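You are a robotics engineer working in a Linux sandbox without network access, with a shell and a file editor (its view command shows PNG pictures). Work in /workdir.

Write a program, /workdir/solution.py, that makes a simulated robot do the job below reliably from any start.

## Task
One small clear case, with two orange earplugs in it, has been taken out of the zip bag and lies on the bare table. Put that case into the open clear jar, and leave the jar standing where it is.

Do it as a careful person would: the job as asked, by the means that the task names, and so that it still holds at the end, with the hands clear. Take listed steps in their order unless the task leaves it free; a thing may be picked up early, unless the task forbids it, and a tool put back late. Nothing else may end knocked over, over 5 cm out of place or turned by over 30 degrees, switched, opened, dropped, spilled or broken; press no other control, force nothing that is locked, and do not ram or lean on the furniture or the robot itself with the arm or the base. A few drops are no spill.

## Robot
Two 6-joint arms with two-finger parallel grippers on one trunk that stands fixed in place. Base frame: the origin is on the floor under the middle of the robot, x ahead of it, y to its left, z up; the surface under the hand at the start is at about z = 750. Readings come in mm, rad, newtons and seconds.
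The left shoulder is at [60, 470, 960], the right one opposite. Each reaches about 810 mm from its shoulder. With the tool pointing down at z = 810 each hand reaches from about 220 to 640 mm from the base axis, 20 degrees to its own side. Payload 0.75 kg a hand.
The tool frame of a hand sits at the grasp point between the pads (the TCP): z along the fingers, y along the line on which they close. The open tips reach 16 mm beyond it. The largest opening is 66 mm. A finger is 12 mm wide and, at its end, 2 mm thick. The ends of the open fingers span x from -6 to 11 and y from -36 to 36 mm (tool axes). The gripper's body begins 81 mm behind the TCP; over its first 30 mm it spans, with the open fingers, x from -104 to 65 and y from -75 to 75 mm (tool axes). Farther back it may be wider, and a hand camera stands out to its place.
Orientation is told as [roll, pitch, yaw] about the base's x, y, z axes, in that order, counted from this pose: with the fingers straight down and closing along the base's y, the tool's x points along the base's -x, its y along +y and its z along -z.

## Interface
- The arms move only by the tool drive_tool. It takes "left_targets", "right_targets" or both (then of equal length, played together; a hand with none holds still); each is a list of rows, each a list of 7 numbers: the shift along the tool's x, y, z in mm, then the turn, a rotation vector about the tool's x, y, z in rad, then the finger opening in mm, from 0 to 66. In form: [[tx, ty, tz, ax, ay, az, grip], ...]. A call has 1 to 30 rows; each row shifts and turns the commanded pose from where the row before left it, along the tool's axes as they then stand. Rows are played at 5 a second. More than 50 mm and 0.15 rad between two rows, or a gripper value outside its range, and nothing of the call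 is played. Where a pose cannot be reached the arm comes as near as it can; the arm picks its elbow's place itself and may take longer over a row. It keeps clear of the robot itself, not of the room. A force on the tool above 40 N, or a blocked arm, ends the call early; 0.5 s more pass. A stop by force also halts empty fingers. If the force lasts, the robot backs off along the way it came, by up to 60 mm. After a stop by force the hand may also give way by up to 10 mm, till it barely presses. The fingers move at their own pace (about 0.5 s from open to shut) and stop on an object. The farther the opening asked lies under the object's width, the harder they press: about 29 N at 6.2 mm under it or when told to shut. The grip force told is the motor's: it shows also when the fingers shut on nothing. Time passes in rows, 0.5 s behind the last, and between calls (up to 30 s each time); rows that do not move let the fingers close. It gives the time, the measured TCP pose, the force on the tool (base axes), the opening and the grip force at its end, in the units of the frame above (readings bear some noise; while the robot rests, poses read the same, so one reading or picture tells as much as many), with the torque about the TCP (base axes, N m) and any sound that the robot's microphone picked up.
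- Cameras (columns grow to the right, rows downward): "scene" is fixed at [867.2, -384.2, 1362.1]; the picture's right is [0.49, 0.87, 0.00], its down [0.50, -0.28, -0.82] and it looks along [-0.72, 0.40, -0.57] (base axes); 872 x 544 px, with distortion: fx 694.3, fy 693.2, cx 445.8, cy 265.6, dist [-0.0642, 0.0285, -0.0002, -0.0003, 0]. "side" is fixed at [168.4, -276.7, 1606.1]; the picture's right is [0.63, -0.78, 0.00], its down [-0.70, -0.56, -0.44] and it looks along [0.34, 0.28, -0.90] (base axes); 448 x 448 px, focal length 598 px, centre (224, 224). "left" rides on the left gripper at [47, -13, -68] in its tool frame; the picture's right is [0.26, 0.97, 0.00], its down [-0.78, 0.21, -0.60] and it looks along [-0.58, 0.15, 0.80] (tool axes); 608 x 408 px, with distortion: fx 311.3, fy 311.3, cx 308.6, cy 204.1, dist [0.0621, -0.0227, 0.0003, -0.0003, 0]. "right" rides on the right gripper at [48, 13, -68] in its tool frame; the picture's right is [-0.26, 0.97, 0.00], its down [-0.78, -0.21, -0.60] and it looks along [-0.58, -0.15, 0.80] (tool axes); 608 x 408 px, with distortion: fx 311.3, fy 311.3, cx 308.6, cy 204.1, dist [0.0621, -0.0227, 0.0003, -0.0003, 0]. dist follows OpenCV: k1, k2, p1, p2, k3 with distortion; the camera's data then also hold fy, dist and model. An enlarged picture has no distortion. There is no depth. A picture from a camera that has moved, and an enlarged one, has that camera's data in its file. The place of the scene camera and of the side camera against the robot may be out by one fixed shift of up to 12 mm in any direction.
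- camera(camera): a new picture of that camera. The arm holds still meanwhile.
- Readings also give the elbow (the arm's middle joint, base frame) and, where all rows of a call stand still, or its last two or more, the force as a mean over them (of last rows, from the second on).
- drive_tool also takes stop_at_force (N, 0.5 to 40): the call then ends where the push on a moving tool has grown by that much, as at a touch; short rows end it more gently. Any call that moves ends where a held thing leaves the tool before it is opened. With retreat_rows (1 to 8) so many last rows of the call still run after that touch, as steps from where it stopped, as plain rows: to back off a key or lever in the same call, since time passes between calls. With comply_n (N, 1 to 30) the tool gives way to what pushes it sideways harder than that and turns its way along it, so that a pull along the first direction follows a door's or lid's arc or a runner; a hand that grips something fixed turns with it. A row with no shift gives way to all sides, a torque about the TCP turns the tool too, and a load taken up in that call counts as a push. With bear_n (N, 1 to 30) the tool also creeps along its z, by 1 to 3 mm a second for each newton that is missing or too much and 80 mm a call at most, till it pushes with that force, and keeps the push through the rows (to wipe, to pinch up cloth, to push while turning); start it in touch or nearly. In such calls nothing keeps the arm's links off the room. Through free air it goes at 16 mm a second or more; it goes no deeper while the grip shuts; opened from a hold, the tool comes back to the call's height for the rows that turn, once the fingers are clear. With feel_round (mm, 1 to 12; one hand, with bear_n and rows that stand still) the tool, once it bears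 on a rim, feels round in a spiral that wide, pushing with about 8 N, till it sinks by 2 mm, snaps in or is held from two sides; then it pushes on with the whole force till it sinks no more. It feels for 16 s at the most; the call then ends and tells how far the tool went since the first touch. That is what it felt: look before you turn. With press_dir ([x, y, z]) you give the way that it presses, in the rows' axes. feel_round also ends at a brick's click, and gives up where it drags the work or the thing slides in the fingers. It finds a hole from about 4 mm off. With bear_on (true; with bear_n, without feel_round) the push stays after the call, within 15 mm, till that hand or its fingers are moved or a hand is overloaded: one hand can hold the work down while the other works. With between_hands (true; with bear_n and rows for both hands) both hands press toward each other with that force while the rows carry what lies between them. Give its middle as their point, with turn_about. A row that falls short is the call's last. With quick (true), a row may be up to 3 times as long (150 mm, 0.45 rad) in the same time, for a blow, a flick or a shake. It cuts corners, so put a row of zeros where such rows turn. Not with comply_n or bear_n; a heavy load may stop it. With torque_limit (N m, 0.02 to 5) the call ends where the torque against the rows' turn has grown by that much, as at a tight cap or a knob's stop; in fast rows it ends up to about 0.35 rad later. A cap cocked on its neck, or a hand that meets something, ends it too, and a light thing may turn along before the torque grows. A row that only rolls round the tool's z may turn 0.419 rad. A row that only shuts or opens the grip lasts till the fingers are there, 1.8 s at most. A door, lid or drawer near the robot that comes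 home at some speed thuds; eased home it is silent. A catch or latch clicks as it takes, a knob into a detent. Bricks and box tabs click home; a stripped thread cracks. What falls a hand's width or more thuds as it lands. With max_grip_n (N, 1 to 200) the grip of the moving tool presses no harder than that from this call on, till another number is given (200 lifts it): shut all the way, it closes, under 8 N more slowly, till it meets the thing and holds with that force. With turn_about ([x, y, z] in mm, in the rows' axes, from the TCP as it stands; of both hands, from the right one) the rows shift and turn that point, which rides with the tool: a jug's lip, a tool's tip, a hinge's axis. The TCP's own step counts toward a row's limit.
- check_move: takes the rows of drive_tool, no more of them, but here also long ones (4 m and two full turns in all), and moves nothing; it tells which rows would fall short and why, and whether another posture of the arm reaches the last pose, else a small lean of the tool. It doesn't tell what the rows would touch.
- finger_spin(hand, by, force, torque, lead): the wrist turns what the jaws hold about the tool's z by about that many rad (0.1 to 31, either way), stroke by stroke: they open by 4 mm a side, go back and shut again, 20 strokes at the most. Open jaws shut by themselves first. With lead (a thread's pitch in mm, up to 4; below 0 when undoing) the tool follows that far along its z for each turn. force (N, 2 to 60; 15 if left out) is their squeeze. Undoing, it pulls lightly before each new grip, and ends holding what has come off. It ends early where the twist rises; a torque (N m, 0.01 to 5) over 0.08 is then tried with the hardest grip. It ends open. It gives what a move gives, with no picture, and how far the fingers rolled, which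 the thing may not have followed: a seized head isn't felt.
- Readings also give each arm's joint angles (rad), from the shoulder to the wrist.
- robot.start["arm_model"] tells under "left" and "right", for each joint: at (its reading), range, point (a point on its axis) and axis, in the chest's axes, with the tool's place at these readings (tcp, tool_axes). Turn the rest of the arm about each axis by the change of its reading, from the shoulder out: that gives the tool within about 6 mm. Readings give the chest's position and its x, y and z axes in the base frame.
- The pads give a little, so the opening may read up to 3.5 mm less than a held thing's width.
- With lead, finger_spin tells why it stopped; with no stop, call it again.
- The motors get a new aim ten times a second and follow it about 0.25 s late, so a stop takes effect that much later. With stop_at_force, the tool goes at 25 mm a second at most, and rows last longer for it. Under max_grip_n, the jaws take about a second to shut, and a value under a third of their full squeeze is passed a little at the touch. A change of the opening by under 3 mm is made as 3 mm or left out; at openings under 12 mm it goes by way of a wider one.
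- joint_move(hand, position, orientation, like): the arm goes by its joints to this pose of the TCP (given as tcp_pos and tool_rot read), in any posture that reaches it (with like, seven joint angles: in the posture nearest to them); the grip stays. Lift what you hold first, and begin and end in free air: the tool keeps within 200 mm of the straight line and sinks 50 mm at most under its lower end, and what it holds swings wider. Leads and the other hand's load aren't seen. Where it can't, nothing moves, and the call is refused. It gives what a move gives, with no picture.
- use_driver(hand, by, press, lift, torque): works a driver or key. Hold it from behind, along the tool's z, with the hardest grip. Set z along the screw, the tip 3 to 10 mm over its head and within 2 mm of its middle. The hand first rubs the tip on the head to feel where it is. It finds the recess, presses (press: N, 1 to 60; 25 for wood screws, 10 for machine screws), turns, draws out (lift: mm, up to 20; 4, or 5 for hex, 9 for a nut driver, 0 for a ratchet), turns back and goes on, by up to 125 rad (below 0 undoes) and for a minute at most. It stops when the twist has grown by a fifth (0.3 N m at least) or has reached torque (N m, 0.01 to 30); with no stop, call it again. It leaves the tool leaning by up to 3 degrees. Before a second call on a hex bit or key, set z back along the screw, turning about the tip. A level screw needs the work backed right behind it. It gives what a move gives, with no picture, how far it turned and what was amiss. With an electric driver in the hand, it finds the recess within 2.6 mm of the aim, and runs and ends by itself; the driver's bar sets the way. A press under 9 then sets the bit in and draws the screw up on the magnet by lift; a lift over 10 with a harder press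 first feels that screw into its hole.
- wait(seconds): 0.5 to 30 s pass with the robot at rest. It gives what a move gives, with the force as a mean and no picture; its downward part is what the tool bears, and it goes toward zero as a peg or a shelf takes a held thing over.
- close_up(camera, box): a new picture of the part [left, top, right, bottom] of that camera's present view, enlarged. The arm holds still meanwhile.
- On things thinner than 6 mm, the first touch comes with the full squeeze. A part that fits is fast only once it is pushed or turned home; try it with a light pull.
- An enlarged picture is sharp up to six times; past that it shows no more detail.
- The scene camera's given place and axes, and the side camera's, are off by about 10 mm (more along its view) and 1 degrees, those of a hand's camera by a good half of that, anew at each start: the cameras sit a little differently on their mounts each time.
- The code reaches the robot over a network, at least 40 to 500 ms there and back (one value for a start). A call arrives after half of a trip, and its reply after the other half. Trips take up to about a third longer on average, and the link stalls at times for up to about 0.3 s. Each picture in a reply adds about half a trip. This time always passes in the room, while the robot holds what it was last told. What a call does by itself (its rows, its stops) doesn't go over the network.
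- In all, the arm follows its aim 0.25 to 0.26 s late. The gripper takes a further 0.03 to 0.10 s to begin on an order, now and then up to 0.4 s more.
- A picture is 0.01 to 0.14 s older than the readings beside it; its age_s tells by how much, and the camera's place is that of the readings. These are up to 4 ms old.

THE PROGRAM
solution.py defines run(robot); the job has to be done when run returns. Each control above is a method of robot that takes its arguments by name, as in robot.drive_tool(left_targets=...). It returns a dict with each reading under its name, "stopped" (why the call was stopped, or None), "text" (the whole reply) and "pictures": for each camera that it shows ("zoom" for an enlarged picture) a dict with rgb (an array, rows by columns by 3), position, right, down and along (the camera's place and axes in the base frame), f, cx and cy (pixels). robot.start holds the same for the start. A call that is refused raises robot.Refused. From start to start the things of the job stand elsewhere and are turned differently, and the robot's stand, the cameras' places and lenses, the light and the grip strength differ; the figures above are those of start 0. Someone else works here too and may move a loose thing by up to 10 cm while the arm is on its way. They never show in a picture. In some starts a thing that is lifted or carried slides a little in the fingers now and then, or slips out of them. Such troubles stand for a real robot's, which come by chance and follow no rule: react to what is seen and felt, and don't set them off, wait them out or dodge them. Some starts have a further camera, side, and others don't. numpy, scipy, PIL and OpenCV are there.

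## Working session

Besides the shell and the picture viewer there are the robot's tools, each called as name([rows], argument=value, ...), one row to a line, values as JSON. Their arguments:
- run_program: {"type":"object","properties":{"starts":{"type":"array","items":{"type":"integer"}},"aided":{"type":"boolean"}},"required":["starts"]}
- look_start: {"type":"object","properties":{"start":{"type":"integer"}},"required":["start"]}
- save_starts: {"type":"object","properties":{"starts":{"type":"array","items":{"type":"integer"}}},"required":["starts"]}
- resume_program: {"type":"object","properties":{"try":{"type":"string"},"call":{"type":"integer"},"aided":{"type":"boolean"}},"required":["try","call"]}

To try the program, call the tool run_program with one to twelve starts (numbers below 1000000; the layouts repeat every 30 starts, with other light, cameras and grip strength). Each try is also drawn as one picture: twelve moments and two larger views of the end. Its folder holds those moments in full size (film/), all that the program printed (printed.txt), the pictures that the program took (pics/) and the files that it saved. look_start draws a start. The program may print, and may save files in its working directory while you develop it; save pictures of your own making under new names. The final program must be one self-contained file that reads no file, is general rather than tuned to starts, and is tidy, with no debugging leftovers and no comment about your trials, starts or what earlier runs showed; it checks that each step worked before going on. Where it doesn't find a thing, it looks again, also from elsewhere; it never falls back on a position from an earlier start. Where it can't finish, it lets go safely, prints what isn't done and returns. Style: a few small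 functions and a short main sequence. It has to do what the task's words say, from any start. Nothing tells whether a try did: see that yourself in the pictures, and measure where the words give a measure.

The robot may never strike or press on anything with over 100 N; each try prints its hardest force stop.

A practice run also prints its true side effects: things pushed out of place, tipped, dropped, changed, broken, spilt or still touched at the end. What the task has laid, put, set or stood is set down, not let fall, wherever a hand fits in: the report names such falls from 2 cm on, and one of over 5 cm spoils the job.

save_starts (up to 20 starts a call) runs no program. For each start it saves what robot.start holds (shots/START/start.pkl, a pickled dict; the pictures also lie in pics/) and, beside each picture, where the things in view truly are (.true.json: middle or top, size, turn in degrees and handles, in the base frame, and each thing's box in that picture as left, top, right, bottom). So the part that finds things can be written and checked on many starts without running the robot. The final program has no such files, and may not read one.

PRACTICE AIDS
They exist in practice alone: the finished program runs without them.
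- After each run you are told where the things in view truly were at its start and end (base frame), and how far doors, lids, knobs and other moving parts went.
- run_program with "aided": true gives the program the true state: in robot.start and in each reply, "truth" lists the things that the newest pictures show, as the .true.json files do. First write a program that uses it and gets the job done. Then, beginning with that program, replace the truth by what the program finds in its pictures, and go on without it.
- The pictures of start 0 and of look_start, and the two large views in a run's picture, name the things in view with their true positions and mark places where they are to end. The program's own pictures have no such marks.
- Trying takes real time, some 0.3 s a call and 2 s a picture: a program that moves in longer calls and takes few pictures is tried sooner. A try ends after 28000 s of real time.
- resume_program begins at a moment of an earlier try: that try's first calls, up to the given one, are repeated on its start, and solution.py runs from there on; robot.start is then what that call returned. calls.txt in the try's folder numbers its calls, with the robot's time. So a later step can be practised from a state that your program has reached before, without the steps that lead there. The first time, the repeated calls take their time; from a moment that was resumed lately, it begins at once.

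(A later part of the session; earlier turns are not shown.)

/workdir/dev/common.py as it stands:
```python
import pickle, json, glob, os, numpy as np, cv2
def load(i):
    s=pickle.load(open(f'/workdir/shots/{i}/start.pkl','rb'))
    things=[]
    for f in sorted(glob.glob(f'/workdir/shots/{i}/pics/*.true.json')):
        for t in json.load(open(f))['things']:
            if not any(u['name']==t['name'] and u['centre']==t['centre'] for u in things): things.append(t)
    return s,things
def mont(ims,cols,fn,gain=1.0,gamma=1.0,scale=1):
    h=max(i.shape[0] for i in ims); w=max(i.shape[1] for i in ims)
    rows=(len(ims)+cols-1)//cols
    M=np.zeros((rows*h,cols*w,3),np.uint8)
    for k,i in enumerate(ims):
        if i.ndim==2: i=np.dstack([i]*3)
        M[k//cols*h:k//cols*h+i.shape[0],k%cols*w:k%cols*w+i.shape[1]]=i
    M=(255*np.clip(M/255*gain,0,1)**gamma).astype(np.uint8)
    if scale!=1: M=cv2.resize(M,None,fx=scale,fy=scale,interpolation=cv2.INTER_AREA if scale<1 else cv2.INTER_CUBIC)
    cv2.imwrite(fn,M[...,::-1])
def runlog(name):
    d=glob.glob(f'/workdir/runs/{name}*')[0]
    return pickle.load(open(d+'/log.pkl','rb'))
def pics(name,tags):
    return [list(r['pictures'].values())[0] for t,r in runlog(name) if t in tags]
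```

View /workdir/dev/m.png

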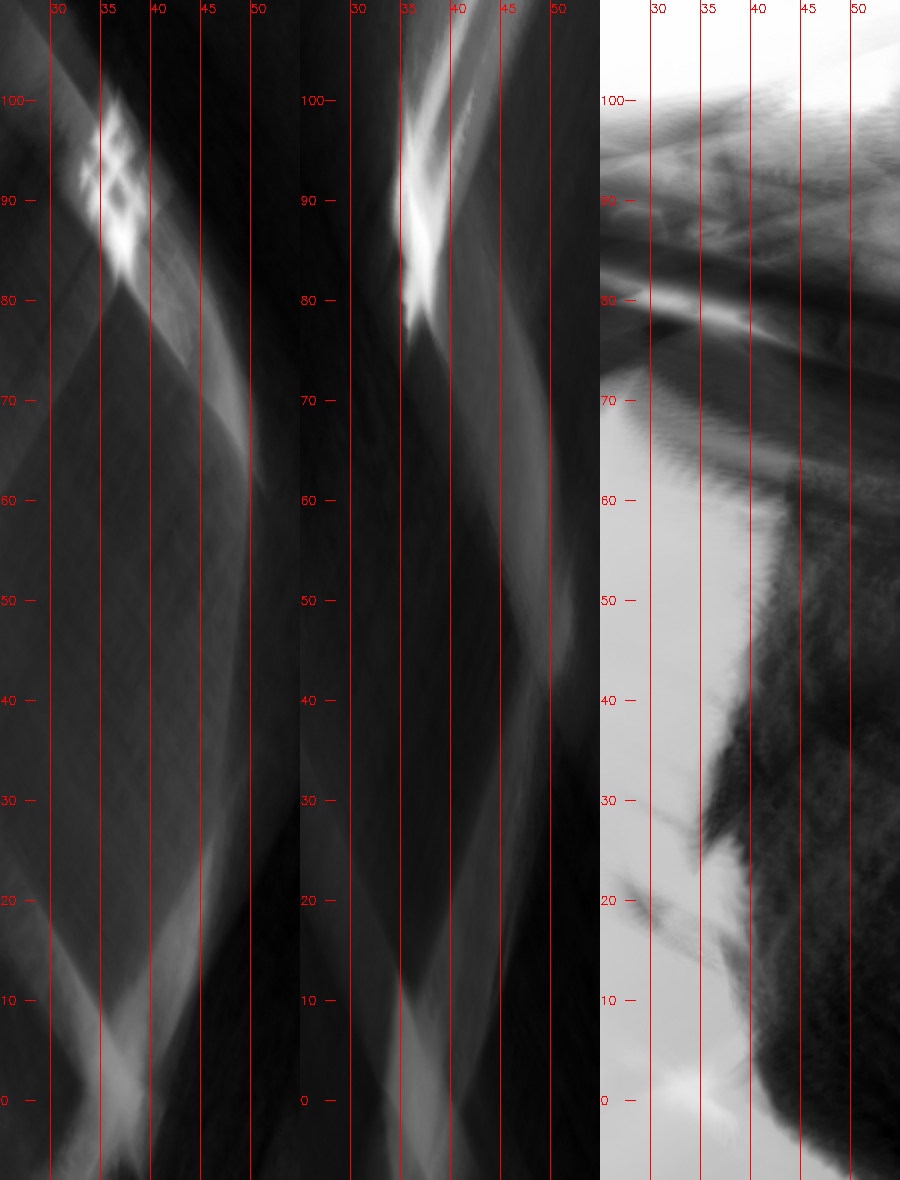

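View /workdir/dev/m2.png

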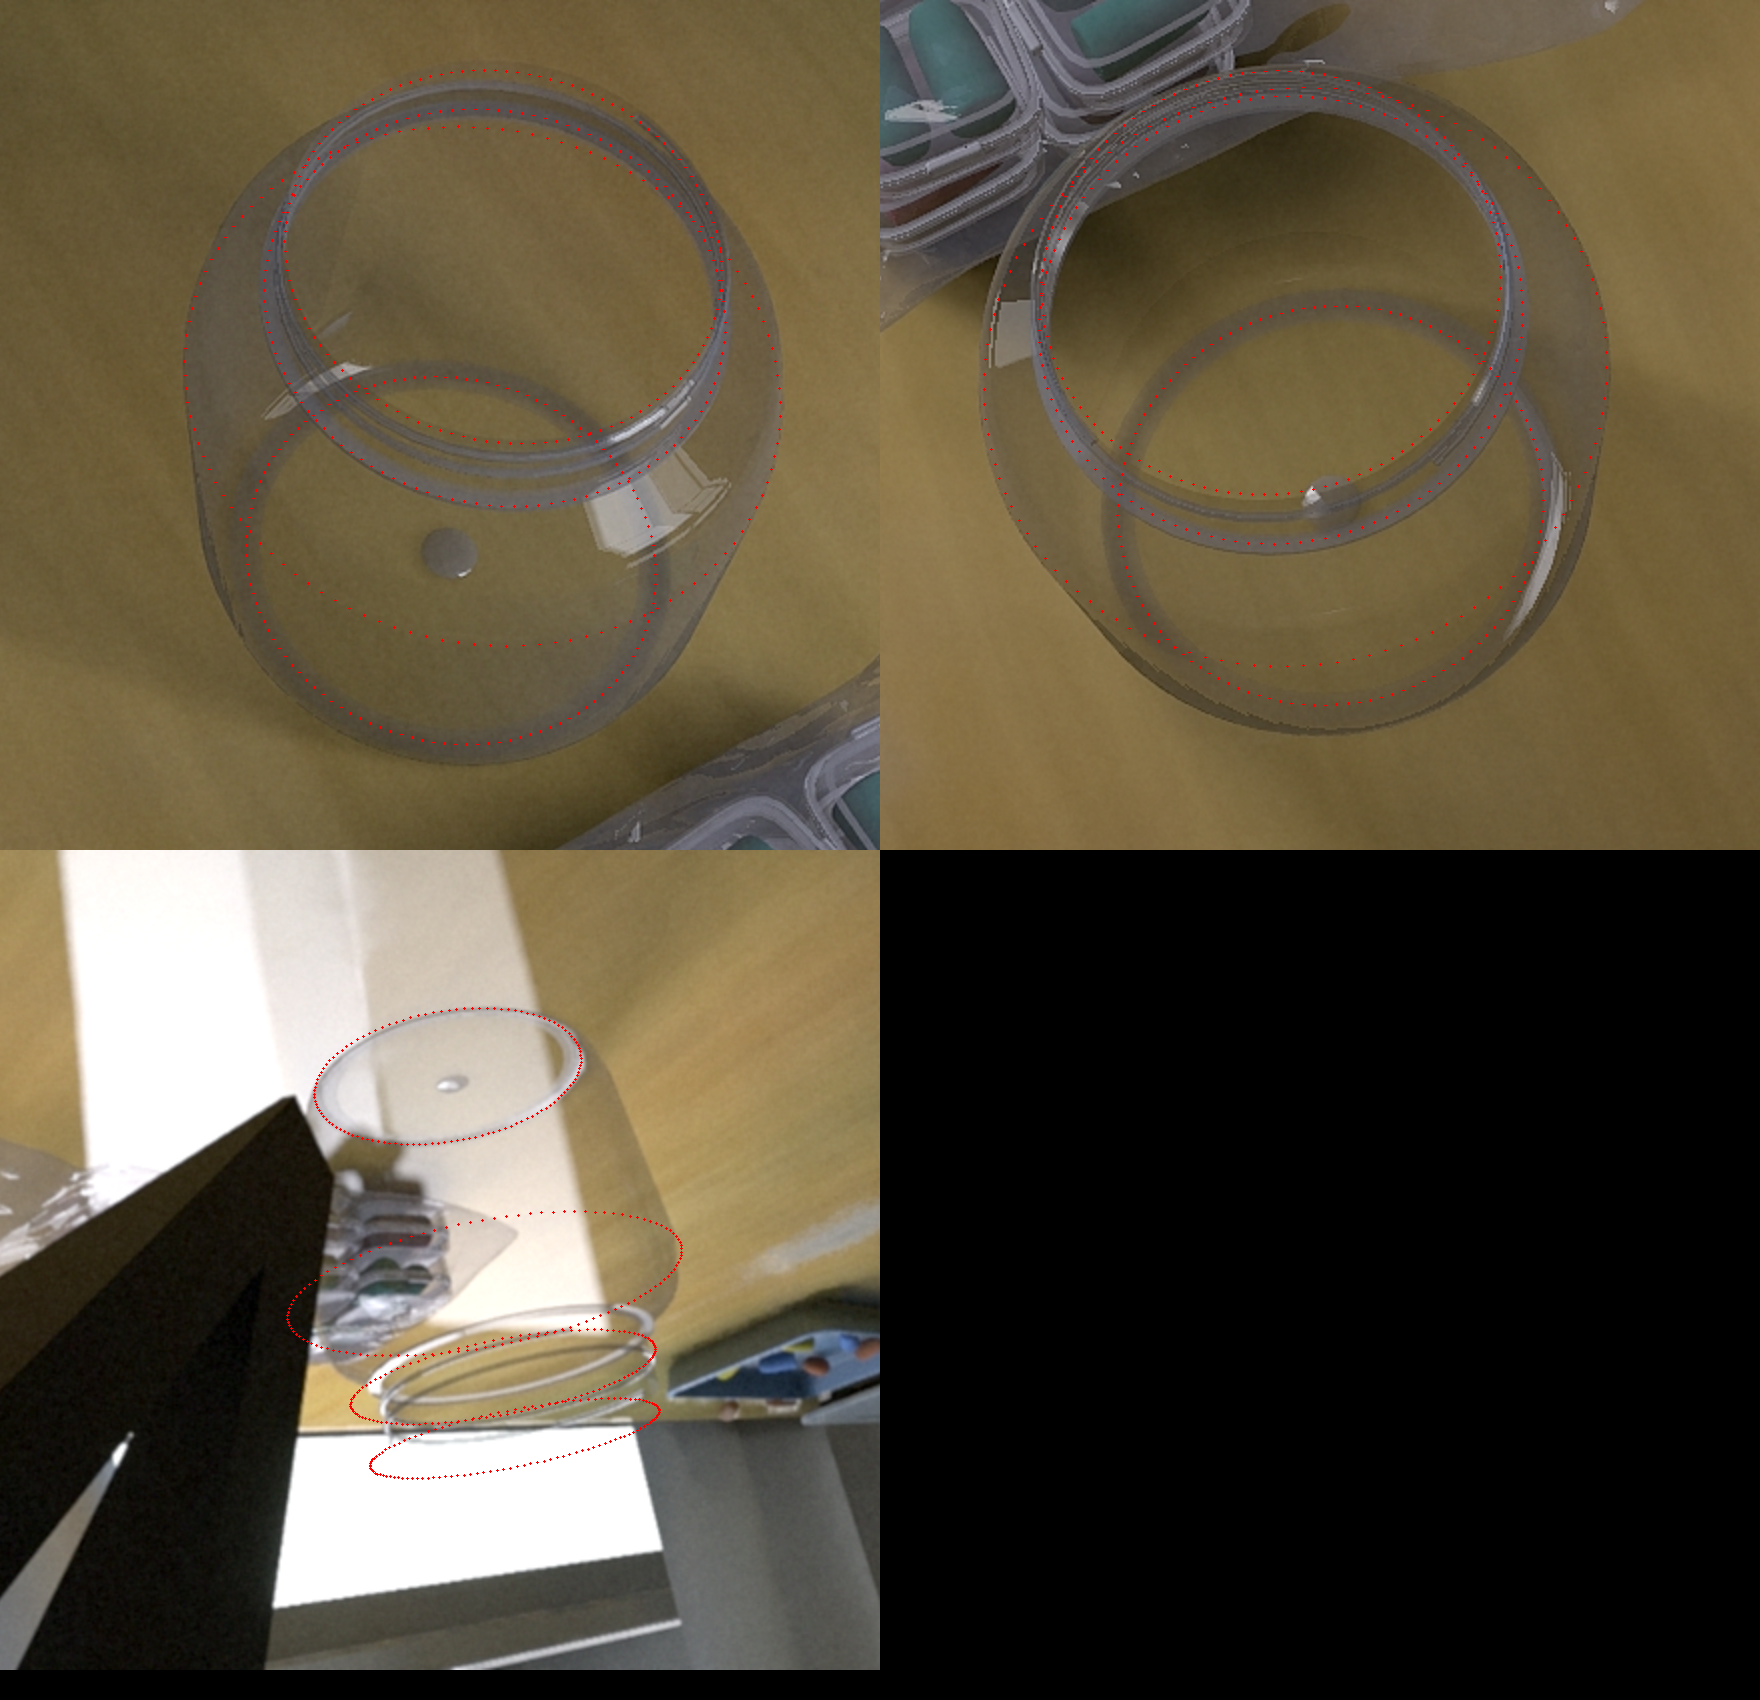

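```bash
cd /workdir/dev; sed -i "s#d=glob.glob(f'/workdir/runs/{name}\*')\[0\]#d=(glob.glob(f'/workdir/runs/{name}') or glob.glob(f'/workdir/runs/{name}*'))[0]#" common.py
python3 -c "
from common import *
ims=[]
for s in (9,19,24,29,15,1):
    P=pics(f'007_start{s}',('c0','c1','c2','c3'));print(s,len(P))
    ims+=[p['rgb'] for p in P[-4:]]
mont(ims,4,'m.png',1.0,0.8,0.66)
ims=[]
for s in (19,24,29,15,1):
    P=pics(f'007_start{s}',('j0','j1','j3'))
    ims+=[p['rgb'] for p in P]
mont(ims,5,'m2.png',1.0,0.8,0.6)
"; grep MOVED ../runs/007*/printed.txt
```

```text
9 4
19 4
24 4
29 4
15 4
1 4
```

View /workdir/dev/m.png

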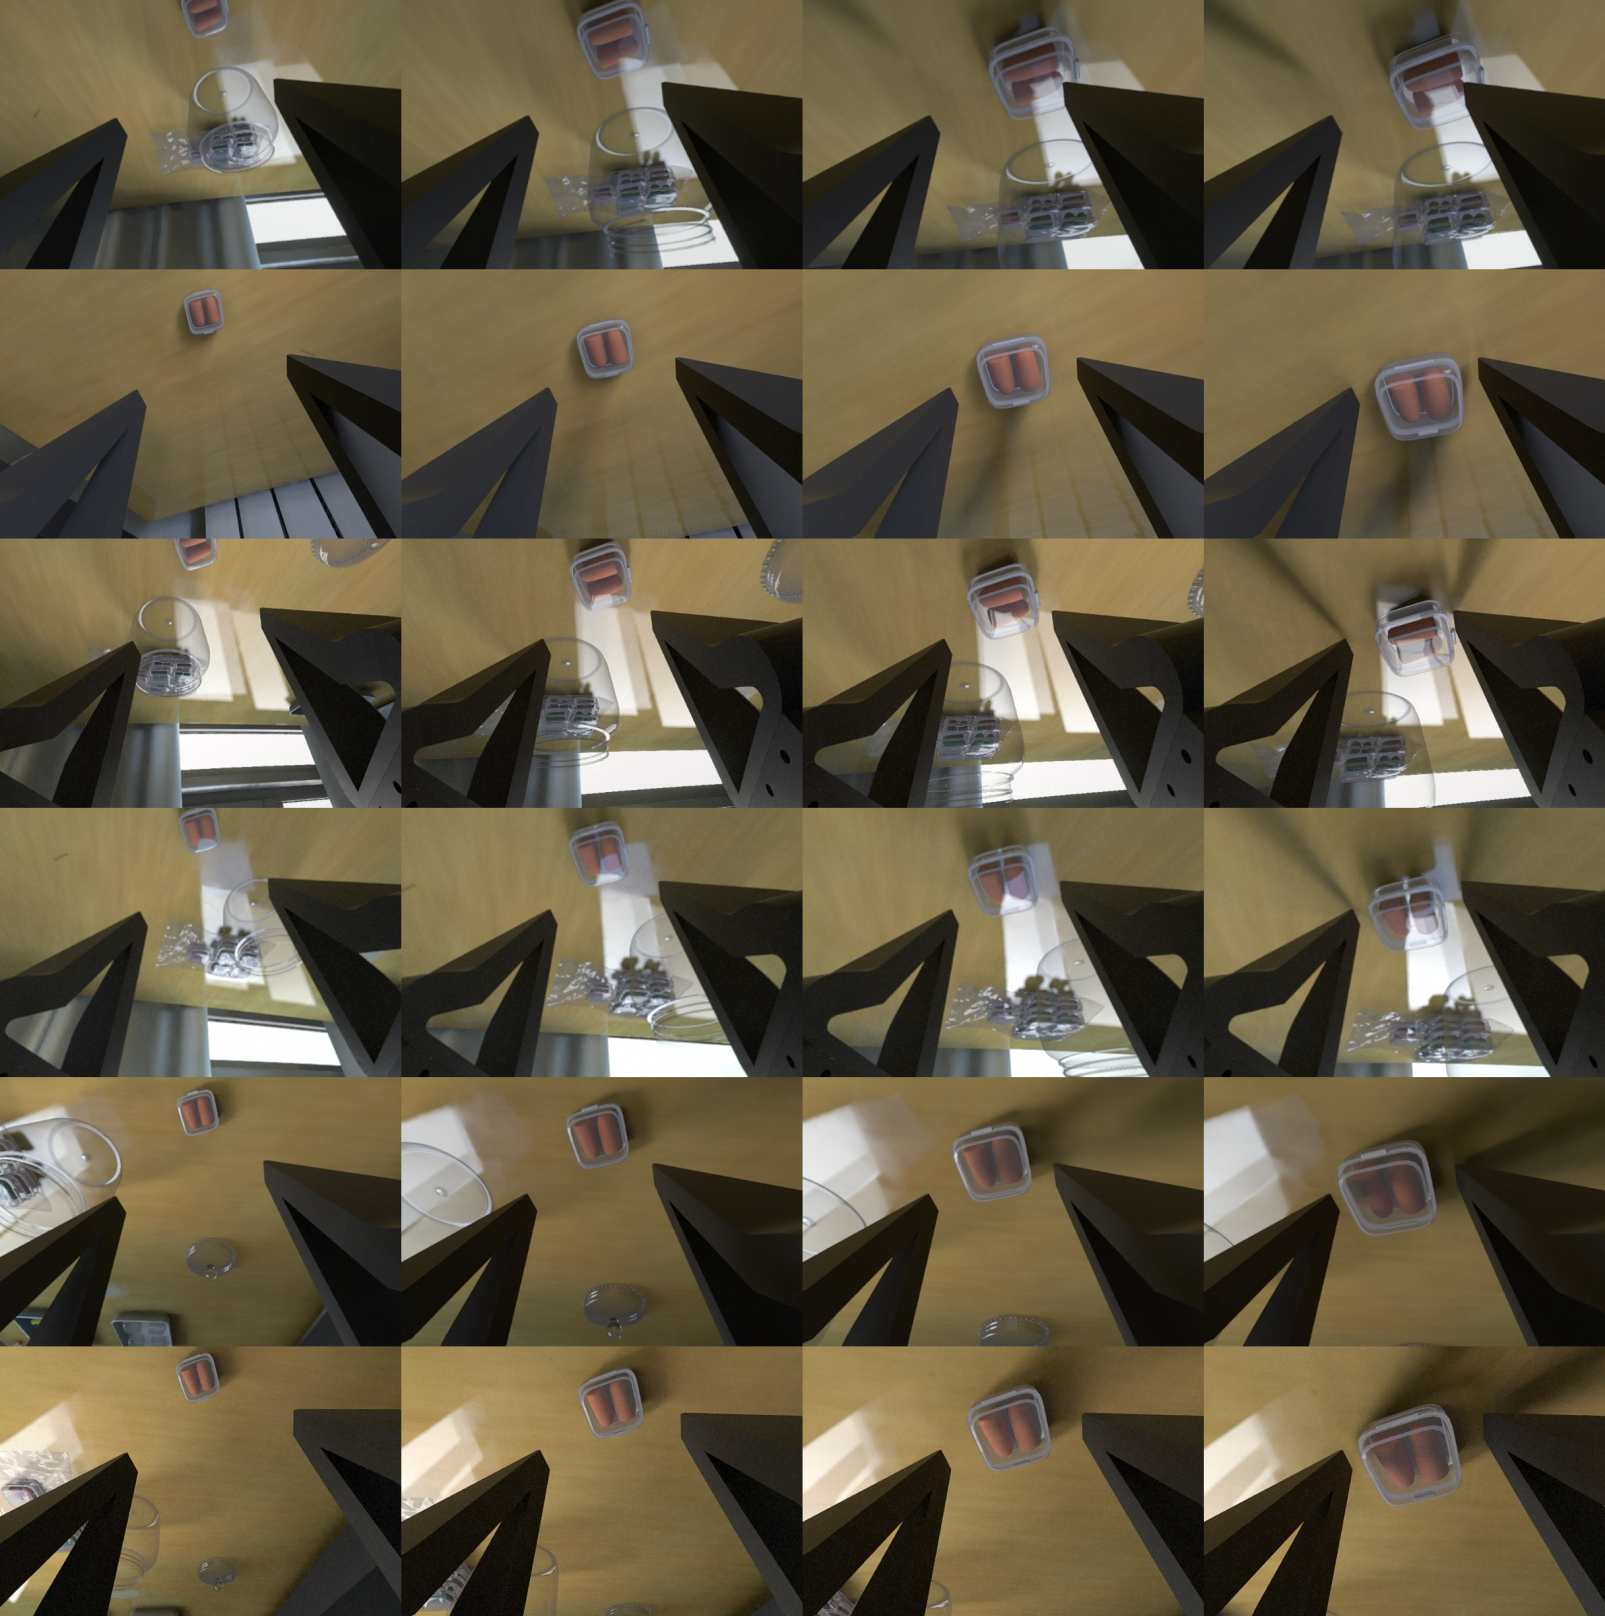

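View /workdir/dev/m2.png

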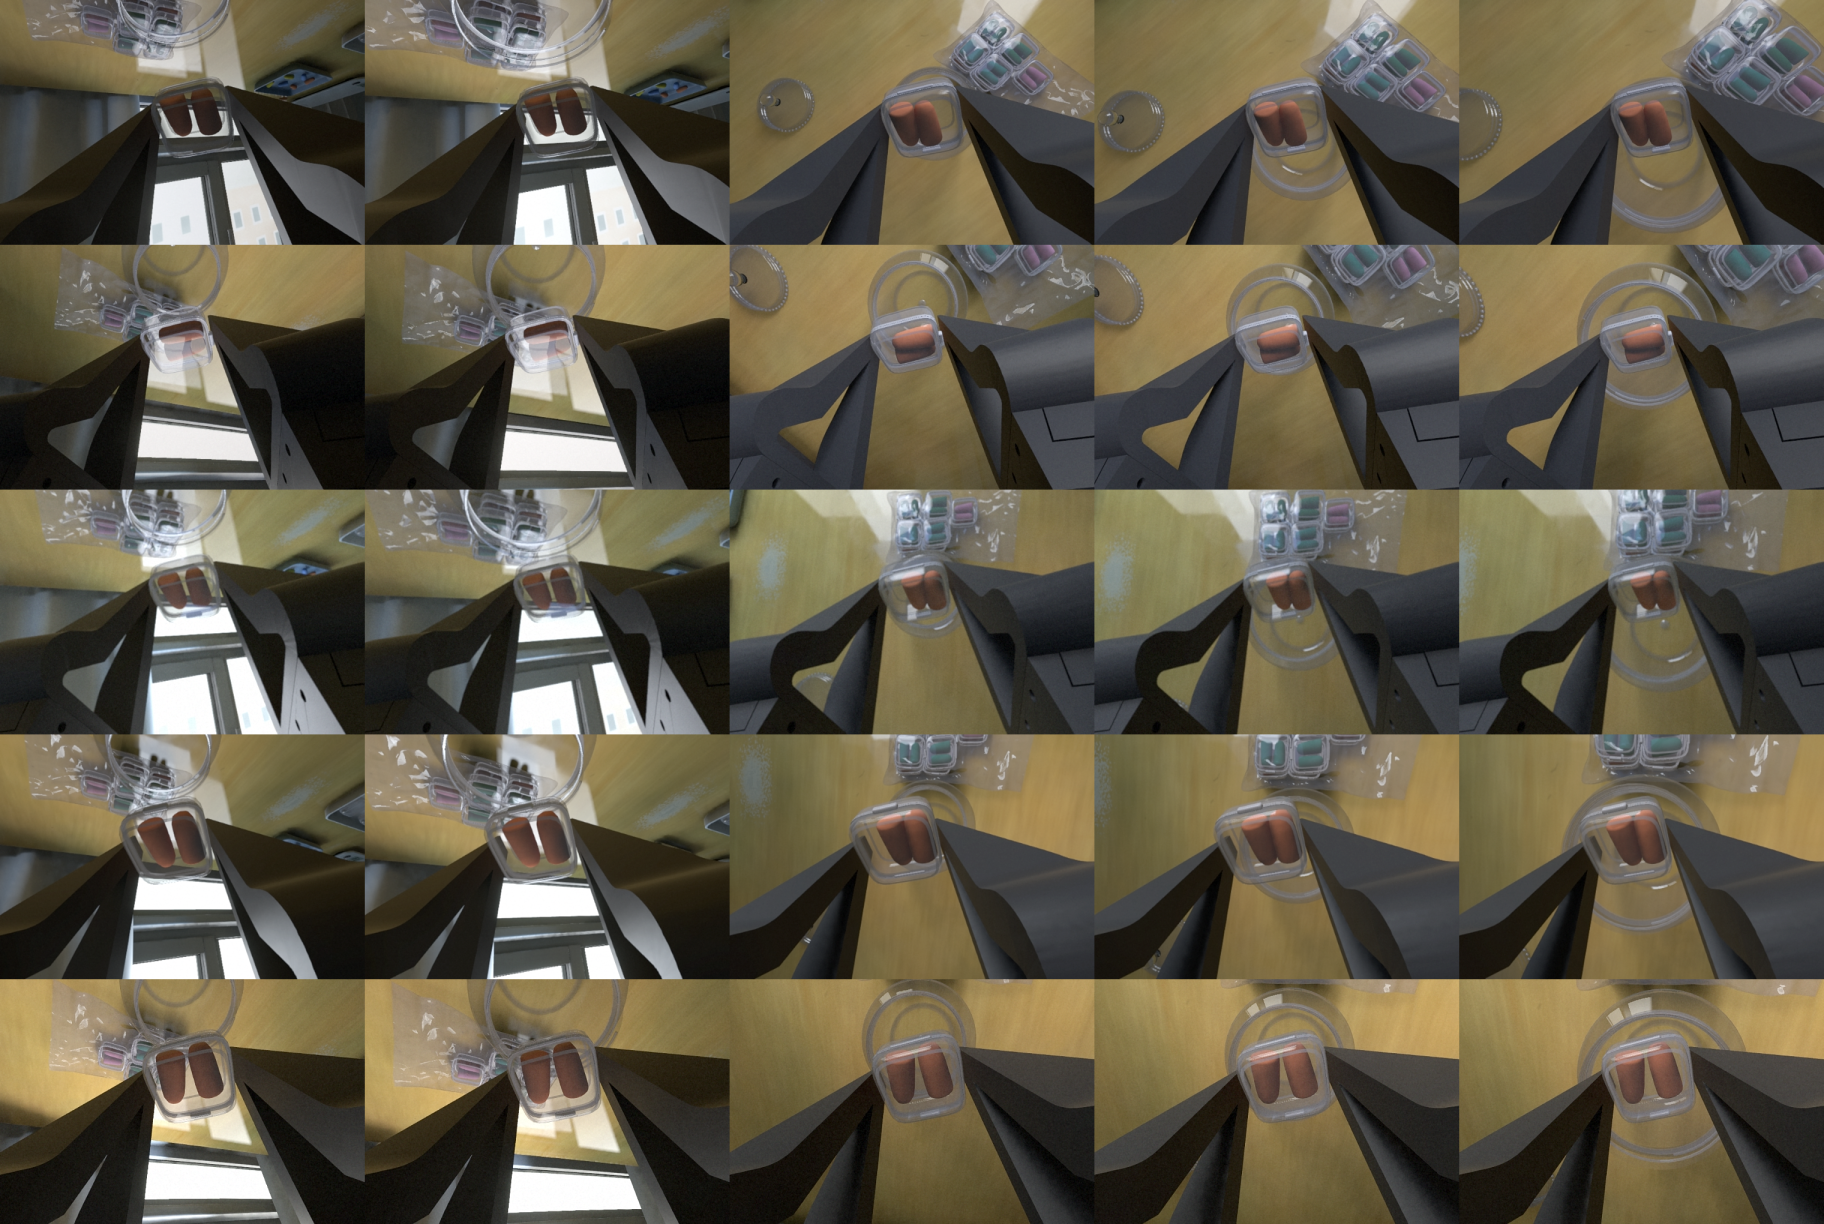

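```bash
cd /workdir; ls; ls dev runs; cat dev/motion.py; cat dev/common.py; nproc; free -g
```

```text
dev
pics
runs
shots
solution.py
start0
dev:
common.py
depth.py
fitshape.py
kin.py
lib.py
m.png
m2.png
m_scene.png
m_side.png
motion.py

runs:
003_start3
004_start3
005_start3
006_start3
007_start1
007_start15
007_start19
007_start24
007_start29
007_start9
import pickle, numpy as np, cv2
from scipy.spatial.transform import Rotation as Rot
UP = np.array([0., 0., 1.])
FINGERS_DOWN = np.diag([-1., 1., -1.])
TABLE=750.
def turn(v): return Rot.from_rotvec(v).as_matrix()
def wrap(a, period=2*np.pi): return (a + period/2) % period - period/2
def tool_rotation(yaw, lean=0.): return Rot.from_euler('yz', [lean, yaw]).as_matrix() @ FINGERS_DOWN
LOG=[]
def log(tag,r):
    LOG.append((tag,r))
    h='right'
    if h+'_tcp_pos' in r: print(tag,r['time'],r[h+'_tcp_pos'],r[h+'_tool_rot'],'F',r[h+'_ft_force'],'w',r[h+'_grip_width'],r[h+'_grasp_force'],'q',r[h+'_joint angles'],r['stopped'],[l for l in r['text'].split('\n') if not l.startswith(('left_','right_','chest','time','right joints','left joints'))])
    return r
class Arm:
    def __init__(self, robot, side):
        self.robot, self.side = robot, side
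        self.shoulder = np.add(robot.start['arm_model'][side]['point'][1], robot.start['chest position'])
        self.read(robot.start)
        self.aim_pos, self.aim_rot, self.opening = self.pos, self.rot, 66.
    def read(self, reply):
        self.pos = np.array(reply[self.side + '_tcp_pos'], float)
        self.rot = Rot.from_euler('xyz', reply[self.side + '_tool_rot']).as_matrix() @ FINGERS_DOWN
        self.width = reply[self.side + '_grip_width']
    def bearing(self, pos):
        return np.arctan2(pos[1] - self.shoulder[1], pos[0] - self.shoulder[0])
    def stretch(self, pos, rot):
        return np.linalg.norm(pos - 200 * rot[:, 2] - self.shoulder)
    def split(self, pos, rot):
        axis = np.cross(-UP, rot[:, 2])
        swing = axis * np.arccos(np.clip(-rot[2, 2], -1, 1)) / max(np.linalg.norm(axis), 1e-9)
        flat = turn(-swing) @ rot @ FINGERS_DOWN
        return np.r_[pos, swing, wrap(np.arctan2(flat[1, 0], flat[0, 0]) - self.bearing(pos - 200 * rot[:, 2]))]
    def join(self, v):
        pos, swing = v[:3], turn(v[3:6])
        return pos, swing @ tool_rotation(v[6] + self.bearing(pos + 200 * swing[:, 2]))
    def move(self, pos=None, rot=None, opening=None, step=30., tag='go', **options):
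        pos = self.aim_pos if pos is None else np.asarray(pos, float)
        rot = self.aim_rot if rot is None else rot
        self.opening = self.opening if opening is None else opening
        a, b = self.split(self.aim_pos, self.aim_rot), self.split(pos, rot)
        travel = np.linalg.norm(b[:3] - a[:3])
        n = int(np.ceil(max(1, travel / step, (np.linalg.norm(b[3:6] - a[3:6]) + abs(b[6] - a[6]) + travel / 250) / 0.14)))
        rows = []
        for k in range(1, n + 1):
            p, r = self.join(a + (b - a) * k / n)
            rows.append([*(self.aim_rot.T @ (p - self.aim_pos)).tolist(), *Rot.from_matrix(self.aim_rot.T @ r).as_rotvec().tolist(), float(self.opening)])
            self.aim_pos, self.aim_rot = p, r
        for k in range(0, n, 30):
            reply = self.robot.drive_tool(**{self.side + '_targets': rows[k:k + 30]}, **options)
            print('cmd',pos.round(1),end=' ');log(tag,reply)
            self.read(reply)
            if reply['stopped'] or 'out of reach' in reply['text']:
                self.aim_pos, self.aim_rot = self.pos, self.rot
                return False
        return True
    def creep(self, pos, rot=None, step=6., **o):
        return self.move(self.aim_pos + pos - self.pos, rot, step=step, **o)
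def proj(pic,P):
    d=np.atleast_2d(P)-pic['position']
    x=d@pic['right']/(d@pic['along']);y=d@pic['down']/(d@pic['along'])
    if 'dist' in pic:
        k1,k2,p1,p2,k3=pic['dist'];r2=x*x+y*y;k=1+k1*r2+k2*r2*r2+k3*r2**3
        x,y=x*k+2*p1*x*y+p2*(r2+2*x*x),y*k+p1*(r2+2*y*y)+2*p2*x*y
    return np.stack([pic['cx']+pic['f']*x,pic['cy']+pic.get('fy',pic['f'])*y],-1)
def hand_points(opening):
    d=np.arange(0,80,8.)
    pts=[np.c_[sx*(6+.3*np.minimum(d,60)),sy*(opening/2+2+np.minimum(.445*d,23.5)),16-d] for sx in(-1,1) for sy in(-1,1)]
    for (x0,x1),y,z in (((-26,26),75,-81),((35,65),25,-62),((-118,-30),25,-81)):
        pts.append([[x,yy,z] for x in np.linspace(x0,x1,4) for yy in np.linspace(-y,y,7)])
    return np.vstack(pts)
def jar_gap(points, jar):
    r=np.hypot(*(points[:,:2]-jar[:2]).T);z=points[:,2]-TABLE
    return np.hypot(np.maximum(r-np.interp(z,[0,30,65,85],[40,48,50,39]),0),np.maximum(z-100,0)).min()
def plan_grasp(arm, case, yaw, jar):
    best=None
    for k in range(4):
        for lean in np.radians(np.arange(-35,36,5)):
            rot=tool_rotation(yaw+k*np.pi/2,lean)
            pos=np.r_[case[:2],TABLE+6]-16*rot[:,2]
            twist=abs(arm.split(pos,rot)[6])
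            stretch=arm.stretch(pos+50*UP,rot)
            gap=min(jar_gap(hand_points(56)@rot.T+pos+h*UP,jar) for h in (0,25,50))
            cost=abs(lean)*20+twist*2+15*(k%2)+max(0,stretch-560)+100*(stretch>595)+1000*(twist>2.75)+2*max(0,25-gap)+200*(gap<8)
            if best is None or cost<best[0]: best=(cost,rot,k,np.degrees(lean),twist,stretch,gap)
    print('plan',best[0],best[2:])
    return best[1]
def plan_release(arm, jar, twist):
    for lean in np.radians(np.arange(0,46,1.)):
        rot=tool_rotation(arm.bearing(jar)+twist,-lean*np.sign(np.cos(twist)))
        pos=np.r_[jar[:2],TABLE+110]+6*rot[:,2]
        if arm.stretch(pos+40*UP,rot)<575: break
    print('release lean',np.degrees(lean),arm.split(pos,rot)[6])
    return pos,rot
import pickle, json, glob, os, numpy as np, cv2
def load(i):
    s=pickle.load(open(f'/workdir/shots/{i}/start.pkl','rb'))
    things=[]
    for f in sorted(glob.glob(f'/workdir/shots/{i}/pics/*.true.json')):
        for t in json.load(open(f))['things']:
            if not any(u['name']==t['name'] and u['centre']==t['centre'] for u in things): things.append(t)
    return s,things
def mont(ims,cols,fn,gain=1.0,gamma=1.0,scale=1):
    h=max(i.shape[0] for i in ims); w=max(i.shape[1] for i in ims)
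    rows=(len(ims)+cols-1)//cols
    M=np.zeros((rows*h,cols*w,3),np.uint8)
    for k,i in enumerate(ims):
        if i.ndim==2: i=np.dstack([i]*3)
        M[k//cols*h:k//cols*h+i.shape[0],k%cols*w:k%cols*w+i.shape[1]]=i
    M=(255*np.clip(M/255*gain,0,1)**gamma).astype(np.uint8)
    if scale!=1: M=cv2.resize(M,None,fx=scale,fy=scale,interpolation=cv2.INTER_AREA if scale<1 else cv2.INTER_CUBIC)
    cv2.imwrite(fn,M[...,::-1])
def runlog(name):
    d=(glob.glob(f'/workdir/runs/{name}') or glob.glob(f'/workdir/runs/{name}*'))[0]
    return pickle.load(open(d+'/log.pkl','rb'))
def pics(name,tags):
    return [list(r['pictures'].values())[0] for t,r in runlog(name) if t in tags]
2
               total        used        free      shared  buff/cache   available
Mem:               3           0           3           0           0           3
Swap:              0           0           0
```

```bash
cd /workdir; diff <(cat dev/motion.py) <(head -n $(wc -l < dev/motion.py) solution.py) | head; tail -n +$(wc -l < dev/motion.py) solution.py; cat dev/lib.py | head -80; cat shots/0/pics/*scene*.true.json | head -120
```

```text
    return pos,rot
def run(robot):
    try: main(robot)
    finally: pickle.dump(LOG,open('log.pkl','wb'))
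def main(robot):
    log('start',robot.start)
    st={}
    def upd(r):
        for t in r['truth']:
            c=np.array(t['centre'])
            if t['name']=='knobbed jar':
                if 'J' in st and np.linalg.norm(c-st['J'])>2: print('JAR MOVED',st['J'],c)
                st['J']=c
        cs=[t for t in r['truth'] if t['name']=='earplug case' and not (t['centre'][0]>st['J0'][0]+75 and t['centre'][2]<790)]
        if cs:
            t=cs[0]; st['C']=np.array(t['centre']);st['yaw']=np.radians(t['yaw']+90); print('   case',t['centre'],t['yaw'],t['tilt'])
    st['J0']=[t for t in robot.start['truth'] if t['name']=='knobbed jar'][0]['centre']
    upd(robot.start)
    a=Arm(robot,'right');l=Arm(robot,'left')
    def cam(tag,c='right'):
        r=log(tag,robot.camera(camera=c));upd(r);return r
    l.move([330,330,1050],tool_rotation(0),step=45)
    cam('scene','scene')
    if 'side' in robot.start['pictures']: cam('side','side')
    C=st['C'];rot=plan_grasp(a,C,st['yaw'],st['J'])
    def at(h): return np.r_[st['C'][:2],TABLE+h]-16*rot[:,2]
    a.move(at(100)-45*rot[:,2],rot); cam('c0')
    if np.linalg.norm(st['C']-C)>3:
        print('CASE MOVED',C,st['C']);C=st['C'];rot=plan_grasp(a,C,st['yaw'],st['J'])
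        a.move(at(100)-45*rot[:,2],rot); cam('c0')
    a.move(at(60),opening=56,step=15); cam('c1')
    a.creep(at(30)); cam('c2')
    if np.linalg.norm(st['C']-C)>3: print('CASE MOVED LATE',C,st['C']);return
    a.creep(at(6),step=4); cam('c3')
    a.move(opening=0,max_grip_n=20); cam('held')
    a.move(at(60),step=10); cam('held')
    a.move(at(130)-35*rot[:,2],step=20); cam('held')
    if a.width<25: return
    for twist in (0,2.75*np.sign(a.split(a.pos,a.rot)[6])):
        pos,rot=plan_release(a,st['J'],twist)
        a.move(pos+35*UP-45*rot[:,2],rot); cam('j0')
        pos,rot=plan_release(a,st['J'],twist)
        a.move(pos+40*UP,rot,step=10); cam('j1')
        if a.width<25: return
        if twist==0: a.move(pos+60*UP-55*rot[:,2])
    off=np.r_[(st['C']-(a.pos+a.rot[:,2]*17))[:2],0];print('off',off)
    a.creep(pos+20*UP-off,step=4); cam('j2')
    a.creep(pos-off,step=4); cam('j3')
    a.move(opening=a.width+6); cam('rel')
    a.move(opening=25)
    a.move(a.aim_pos+70*UP-45*rot[:,2],step=12); cam('after')
    cam('scene','scene')
import pickle, numpy as np, cv2
from scipy.spatial.transform import Rotation as Rot
R0=np.diag([-1.,1.,-1.])
def rot(rpy): return Rot.from_euler('xyz',rpy).as_matrix()@R0
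LOG=[]
def log(tag,r):
    LOG.append((tag,r)); 
    pickle.dump(LOG,open('log.pkl','wb'))
    h='right'
    if h+'_tcp_pos' in r: print(tag,r['time'],r[h+'_tcp_pos'],r[h+'_tool_rot'],'F',r[h+'_ft_force'],'w',r[h+'_grip_width'],r[h+'_grasp_force'],r['stopped'],list(r.get('pictures',{})))
    return r
class Arm:
    def __init__(s,robot,h):
        s.r=robot;s.h=h;s.last=robot.start
        s.p=np.array(s.last[h+'_tcp_pos']);s.R=rot(s.last[h+'_tool_rot']);s.g=66
    def go(s,p=None,R=None,g=None,step=30,tag='go',**kw):
        p=s.p if p is None else np.array(p,float); R=s.R if R is None else R; g=s.g if g is None else g
        rv=Rot.from_matrix(s.R.T@R).as_rotvec()
        n=int(max(1,np.ceil(np.linalg.norm(p-s.p)/step),np.ceil(np.linalg.norm(rv)/0.12)))
        rows=[];Rc=s.R
        for i in range(n):
            rows.append([*(Rc.T@(p-s.p)/n).tolist(),*(rv/n).tolist(),float(g)]);Rc=Rc@Rot.from_rotvec(rv/n).as_matrix()
        for k in range(0,n,30):
            s.last=s.r.drive_tool(**{s.h+'_targets':rows[k:k+30]},**kw)
        s.p,s.R,s.g=p,R,g
        print('cmd',p.round(1),end=' ')
        return log(tag,s.last)
def proj(pic,P):
    d=np.atleast_2d(P)-pic['position']
    x=d@pic['right']/(d@pic['along']);y=d@pic['down']/(d@pic['along'])
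    if 'dist' in pic:
        k1,k2,p1,p2,k3=pic['dist'];r2=x*x+y*y;k=1+k1*r2+k2*r2*r2+k3*r2**3
        x,y=x*k+2*p1*x*y+p2*(r2+2*x*x),y*k+p1*(r2+2*y*y)+2*p2*x*y
    return np.stack([pic['cx']+pic['f']*x,pic['cy']+pic.get('fy',pic['f'])*y],-1)
def zoom(robot,cam,pic,P,half,tag):
    u,v=proj(pic,np.array(P,float))[0]
    H,W=pic['rgb'].shape[:2]
    u=min(max(u,half),W-half);v=min(max(v,half),H-half)
    return log(tag,robot.close_up(camera=cam,box=[int(u-half),int(v-half),int(u+half),int(v+half)]))
def thing(robot,name):
    ts=[t for t in robot.start['truth'] if t['name']==name]
    return min(ts,key=lambda t:t['centre'][0])
{"time_s": 0.0, "things": [{"name": "earplug case", "centre": [414.0, -200.0, 755.0], "size": [35.0, 35.0, 10.0], "yaw": 169.0, "tilt": 0, "foot_top_z": [750.0, 760.0], "box": [375, 449, 411, 484]}, {"name": "knobbed jar", "centre": [505.0, -48.0, 800.0], "size": [99.0, 99.0, 100.0], "yaw": -160.0, "tilt": 0, "foot_top_z": [750.0, 850.0], "box": [513, 384, 609, 503]}, {"name": "jar lid", "centre": [350.0, 110.0, 772.0], "size": [79.0, 79.0, 44.0], "yaw": 180.0, "tilt": 0, "foot_top_z": [750.0, 794.0], "box": [552, 316, 614, 364]}, {"name": "case lid", "centre": [414.0, -200.0, 765.0], "handles": [[418.0, -182.0, 762.0]], "moves": "turns", "axis": [0.98, -0.19, 0.0], "pivot": [411.0, -218.0, 760.0], "now": -0.0, "shut_open": [0.0, 170.0], "box": [375, 446, 411, 479]}, {"name": "earplug", "centre": [421.0, -200.0, 757.0], "size": [24.0, 11.0, 11.0], "yaw": 82.0, "tilt": 1, "foot_top_z": [752.0, 763.0], "box": [383, 464, 406, 479]}, {"name": "earplug", "centre": [407.0, -199.0, 757.0], "size": [24.0, 11.0, 11.0], "yaw": -98.0, "tilt": 1, "foot_top_z": [752.0, 763.0], "box": [380, 453, 403, 468]}, {"name": "case lid", "centre": [594.0, -13.0, 784.0], "handles":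 [[576.0, -13.0, 780.0]], "moves": "turns", "axis": [-0.01, 1.0, 0.0], "pivot": [612.0, -13.0, 779.0], "now": -0.0, "shut_open": [0.0, 170.0], "box": [617, 482, 663, 521]}, {"name": "earplug", "centre": [593.0, -6.0, 775.0], "size": [24.0, 11.0, 11.0], "yaw": -177.0, "tilt": 1, "foot_top_z": [770.0, 781.0], "box": [633, 490, 657, 513]}, {"name": "earplug", "centre": [595.0, -19.0, 775.0], "size": [24.0, 11.0, 11.0], "yaw": 3.0, "tilt": 1, "foot_top_z": [770.0, 781.0], "box": [623, 494, 645, 519]}, {"name": "earplug case", "centre": [594.0, -13.0, 773.0], "size": [35.0, 35.0, 10.0], "yaw": -90.0, "tilt": 0, "foot_top_z": [768.0, 779.0], "box": [617, 485, 663, 526]}, {"name": "case lid", "centre": [594.0, -9.0, 766.0], "handles": [[592.0, 9.0, 762.0]], "moves": "turns", "axis": [0.99, 0.11, 0.0], "pivot": [596.0, -27.0, 761.0], "now": -0.0, "shut_open": [0.0, 170.0], "box": [617, 492, 662, 526]}, {"name": "case lid", "centre": [596.0, -50.0, 784.0], "handles": [[593.0, -32.0, 780.0]], "moves": "turns", "axis": [0.99, 0.13, 0.0], "pivot": [598.0, -68.0, 778.0], "now": -0.0, "shut_open": [0.0, 170.0], "box": [589, 499, 635, 540]}, {"name": "earplug", "centre": [586.0, -11.0, 758.0], "size": [24.0, 11.0, 11.0], "yaw": -81.0, "tilt": 1, "foot_top_z": [752.0, 763.0], "box": [623, 498, 644, 518]}, {"name": "earplug", "centre": [589.0, -52.0, 775.0], "size": [24.0, 11.0, 11.0], "yaw": -79.0, "tilt": 1, "foot_top_z": [769.0, 781.0], "box": [596, 505, 618, 527]}, {"name": "earplug case", "centre": [596.0, -50.0, 773.0], "size": [35.0, 35.0, 10.0], "yaw": -172.0, "tilt": 0, "foot_top_z": [768.0, 779.0], "box": [588, 502, 634, 544]}, {"name": "earplug case", "centre": [594.0, -9.0, 756.0], "size": [35.0, 35.0, 10.0], "yaw": -174.0, "tilt": 0, "foot_top_z": [750.0, 761.0], "box": [617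, 504, 662, 533]}]}
```

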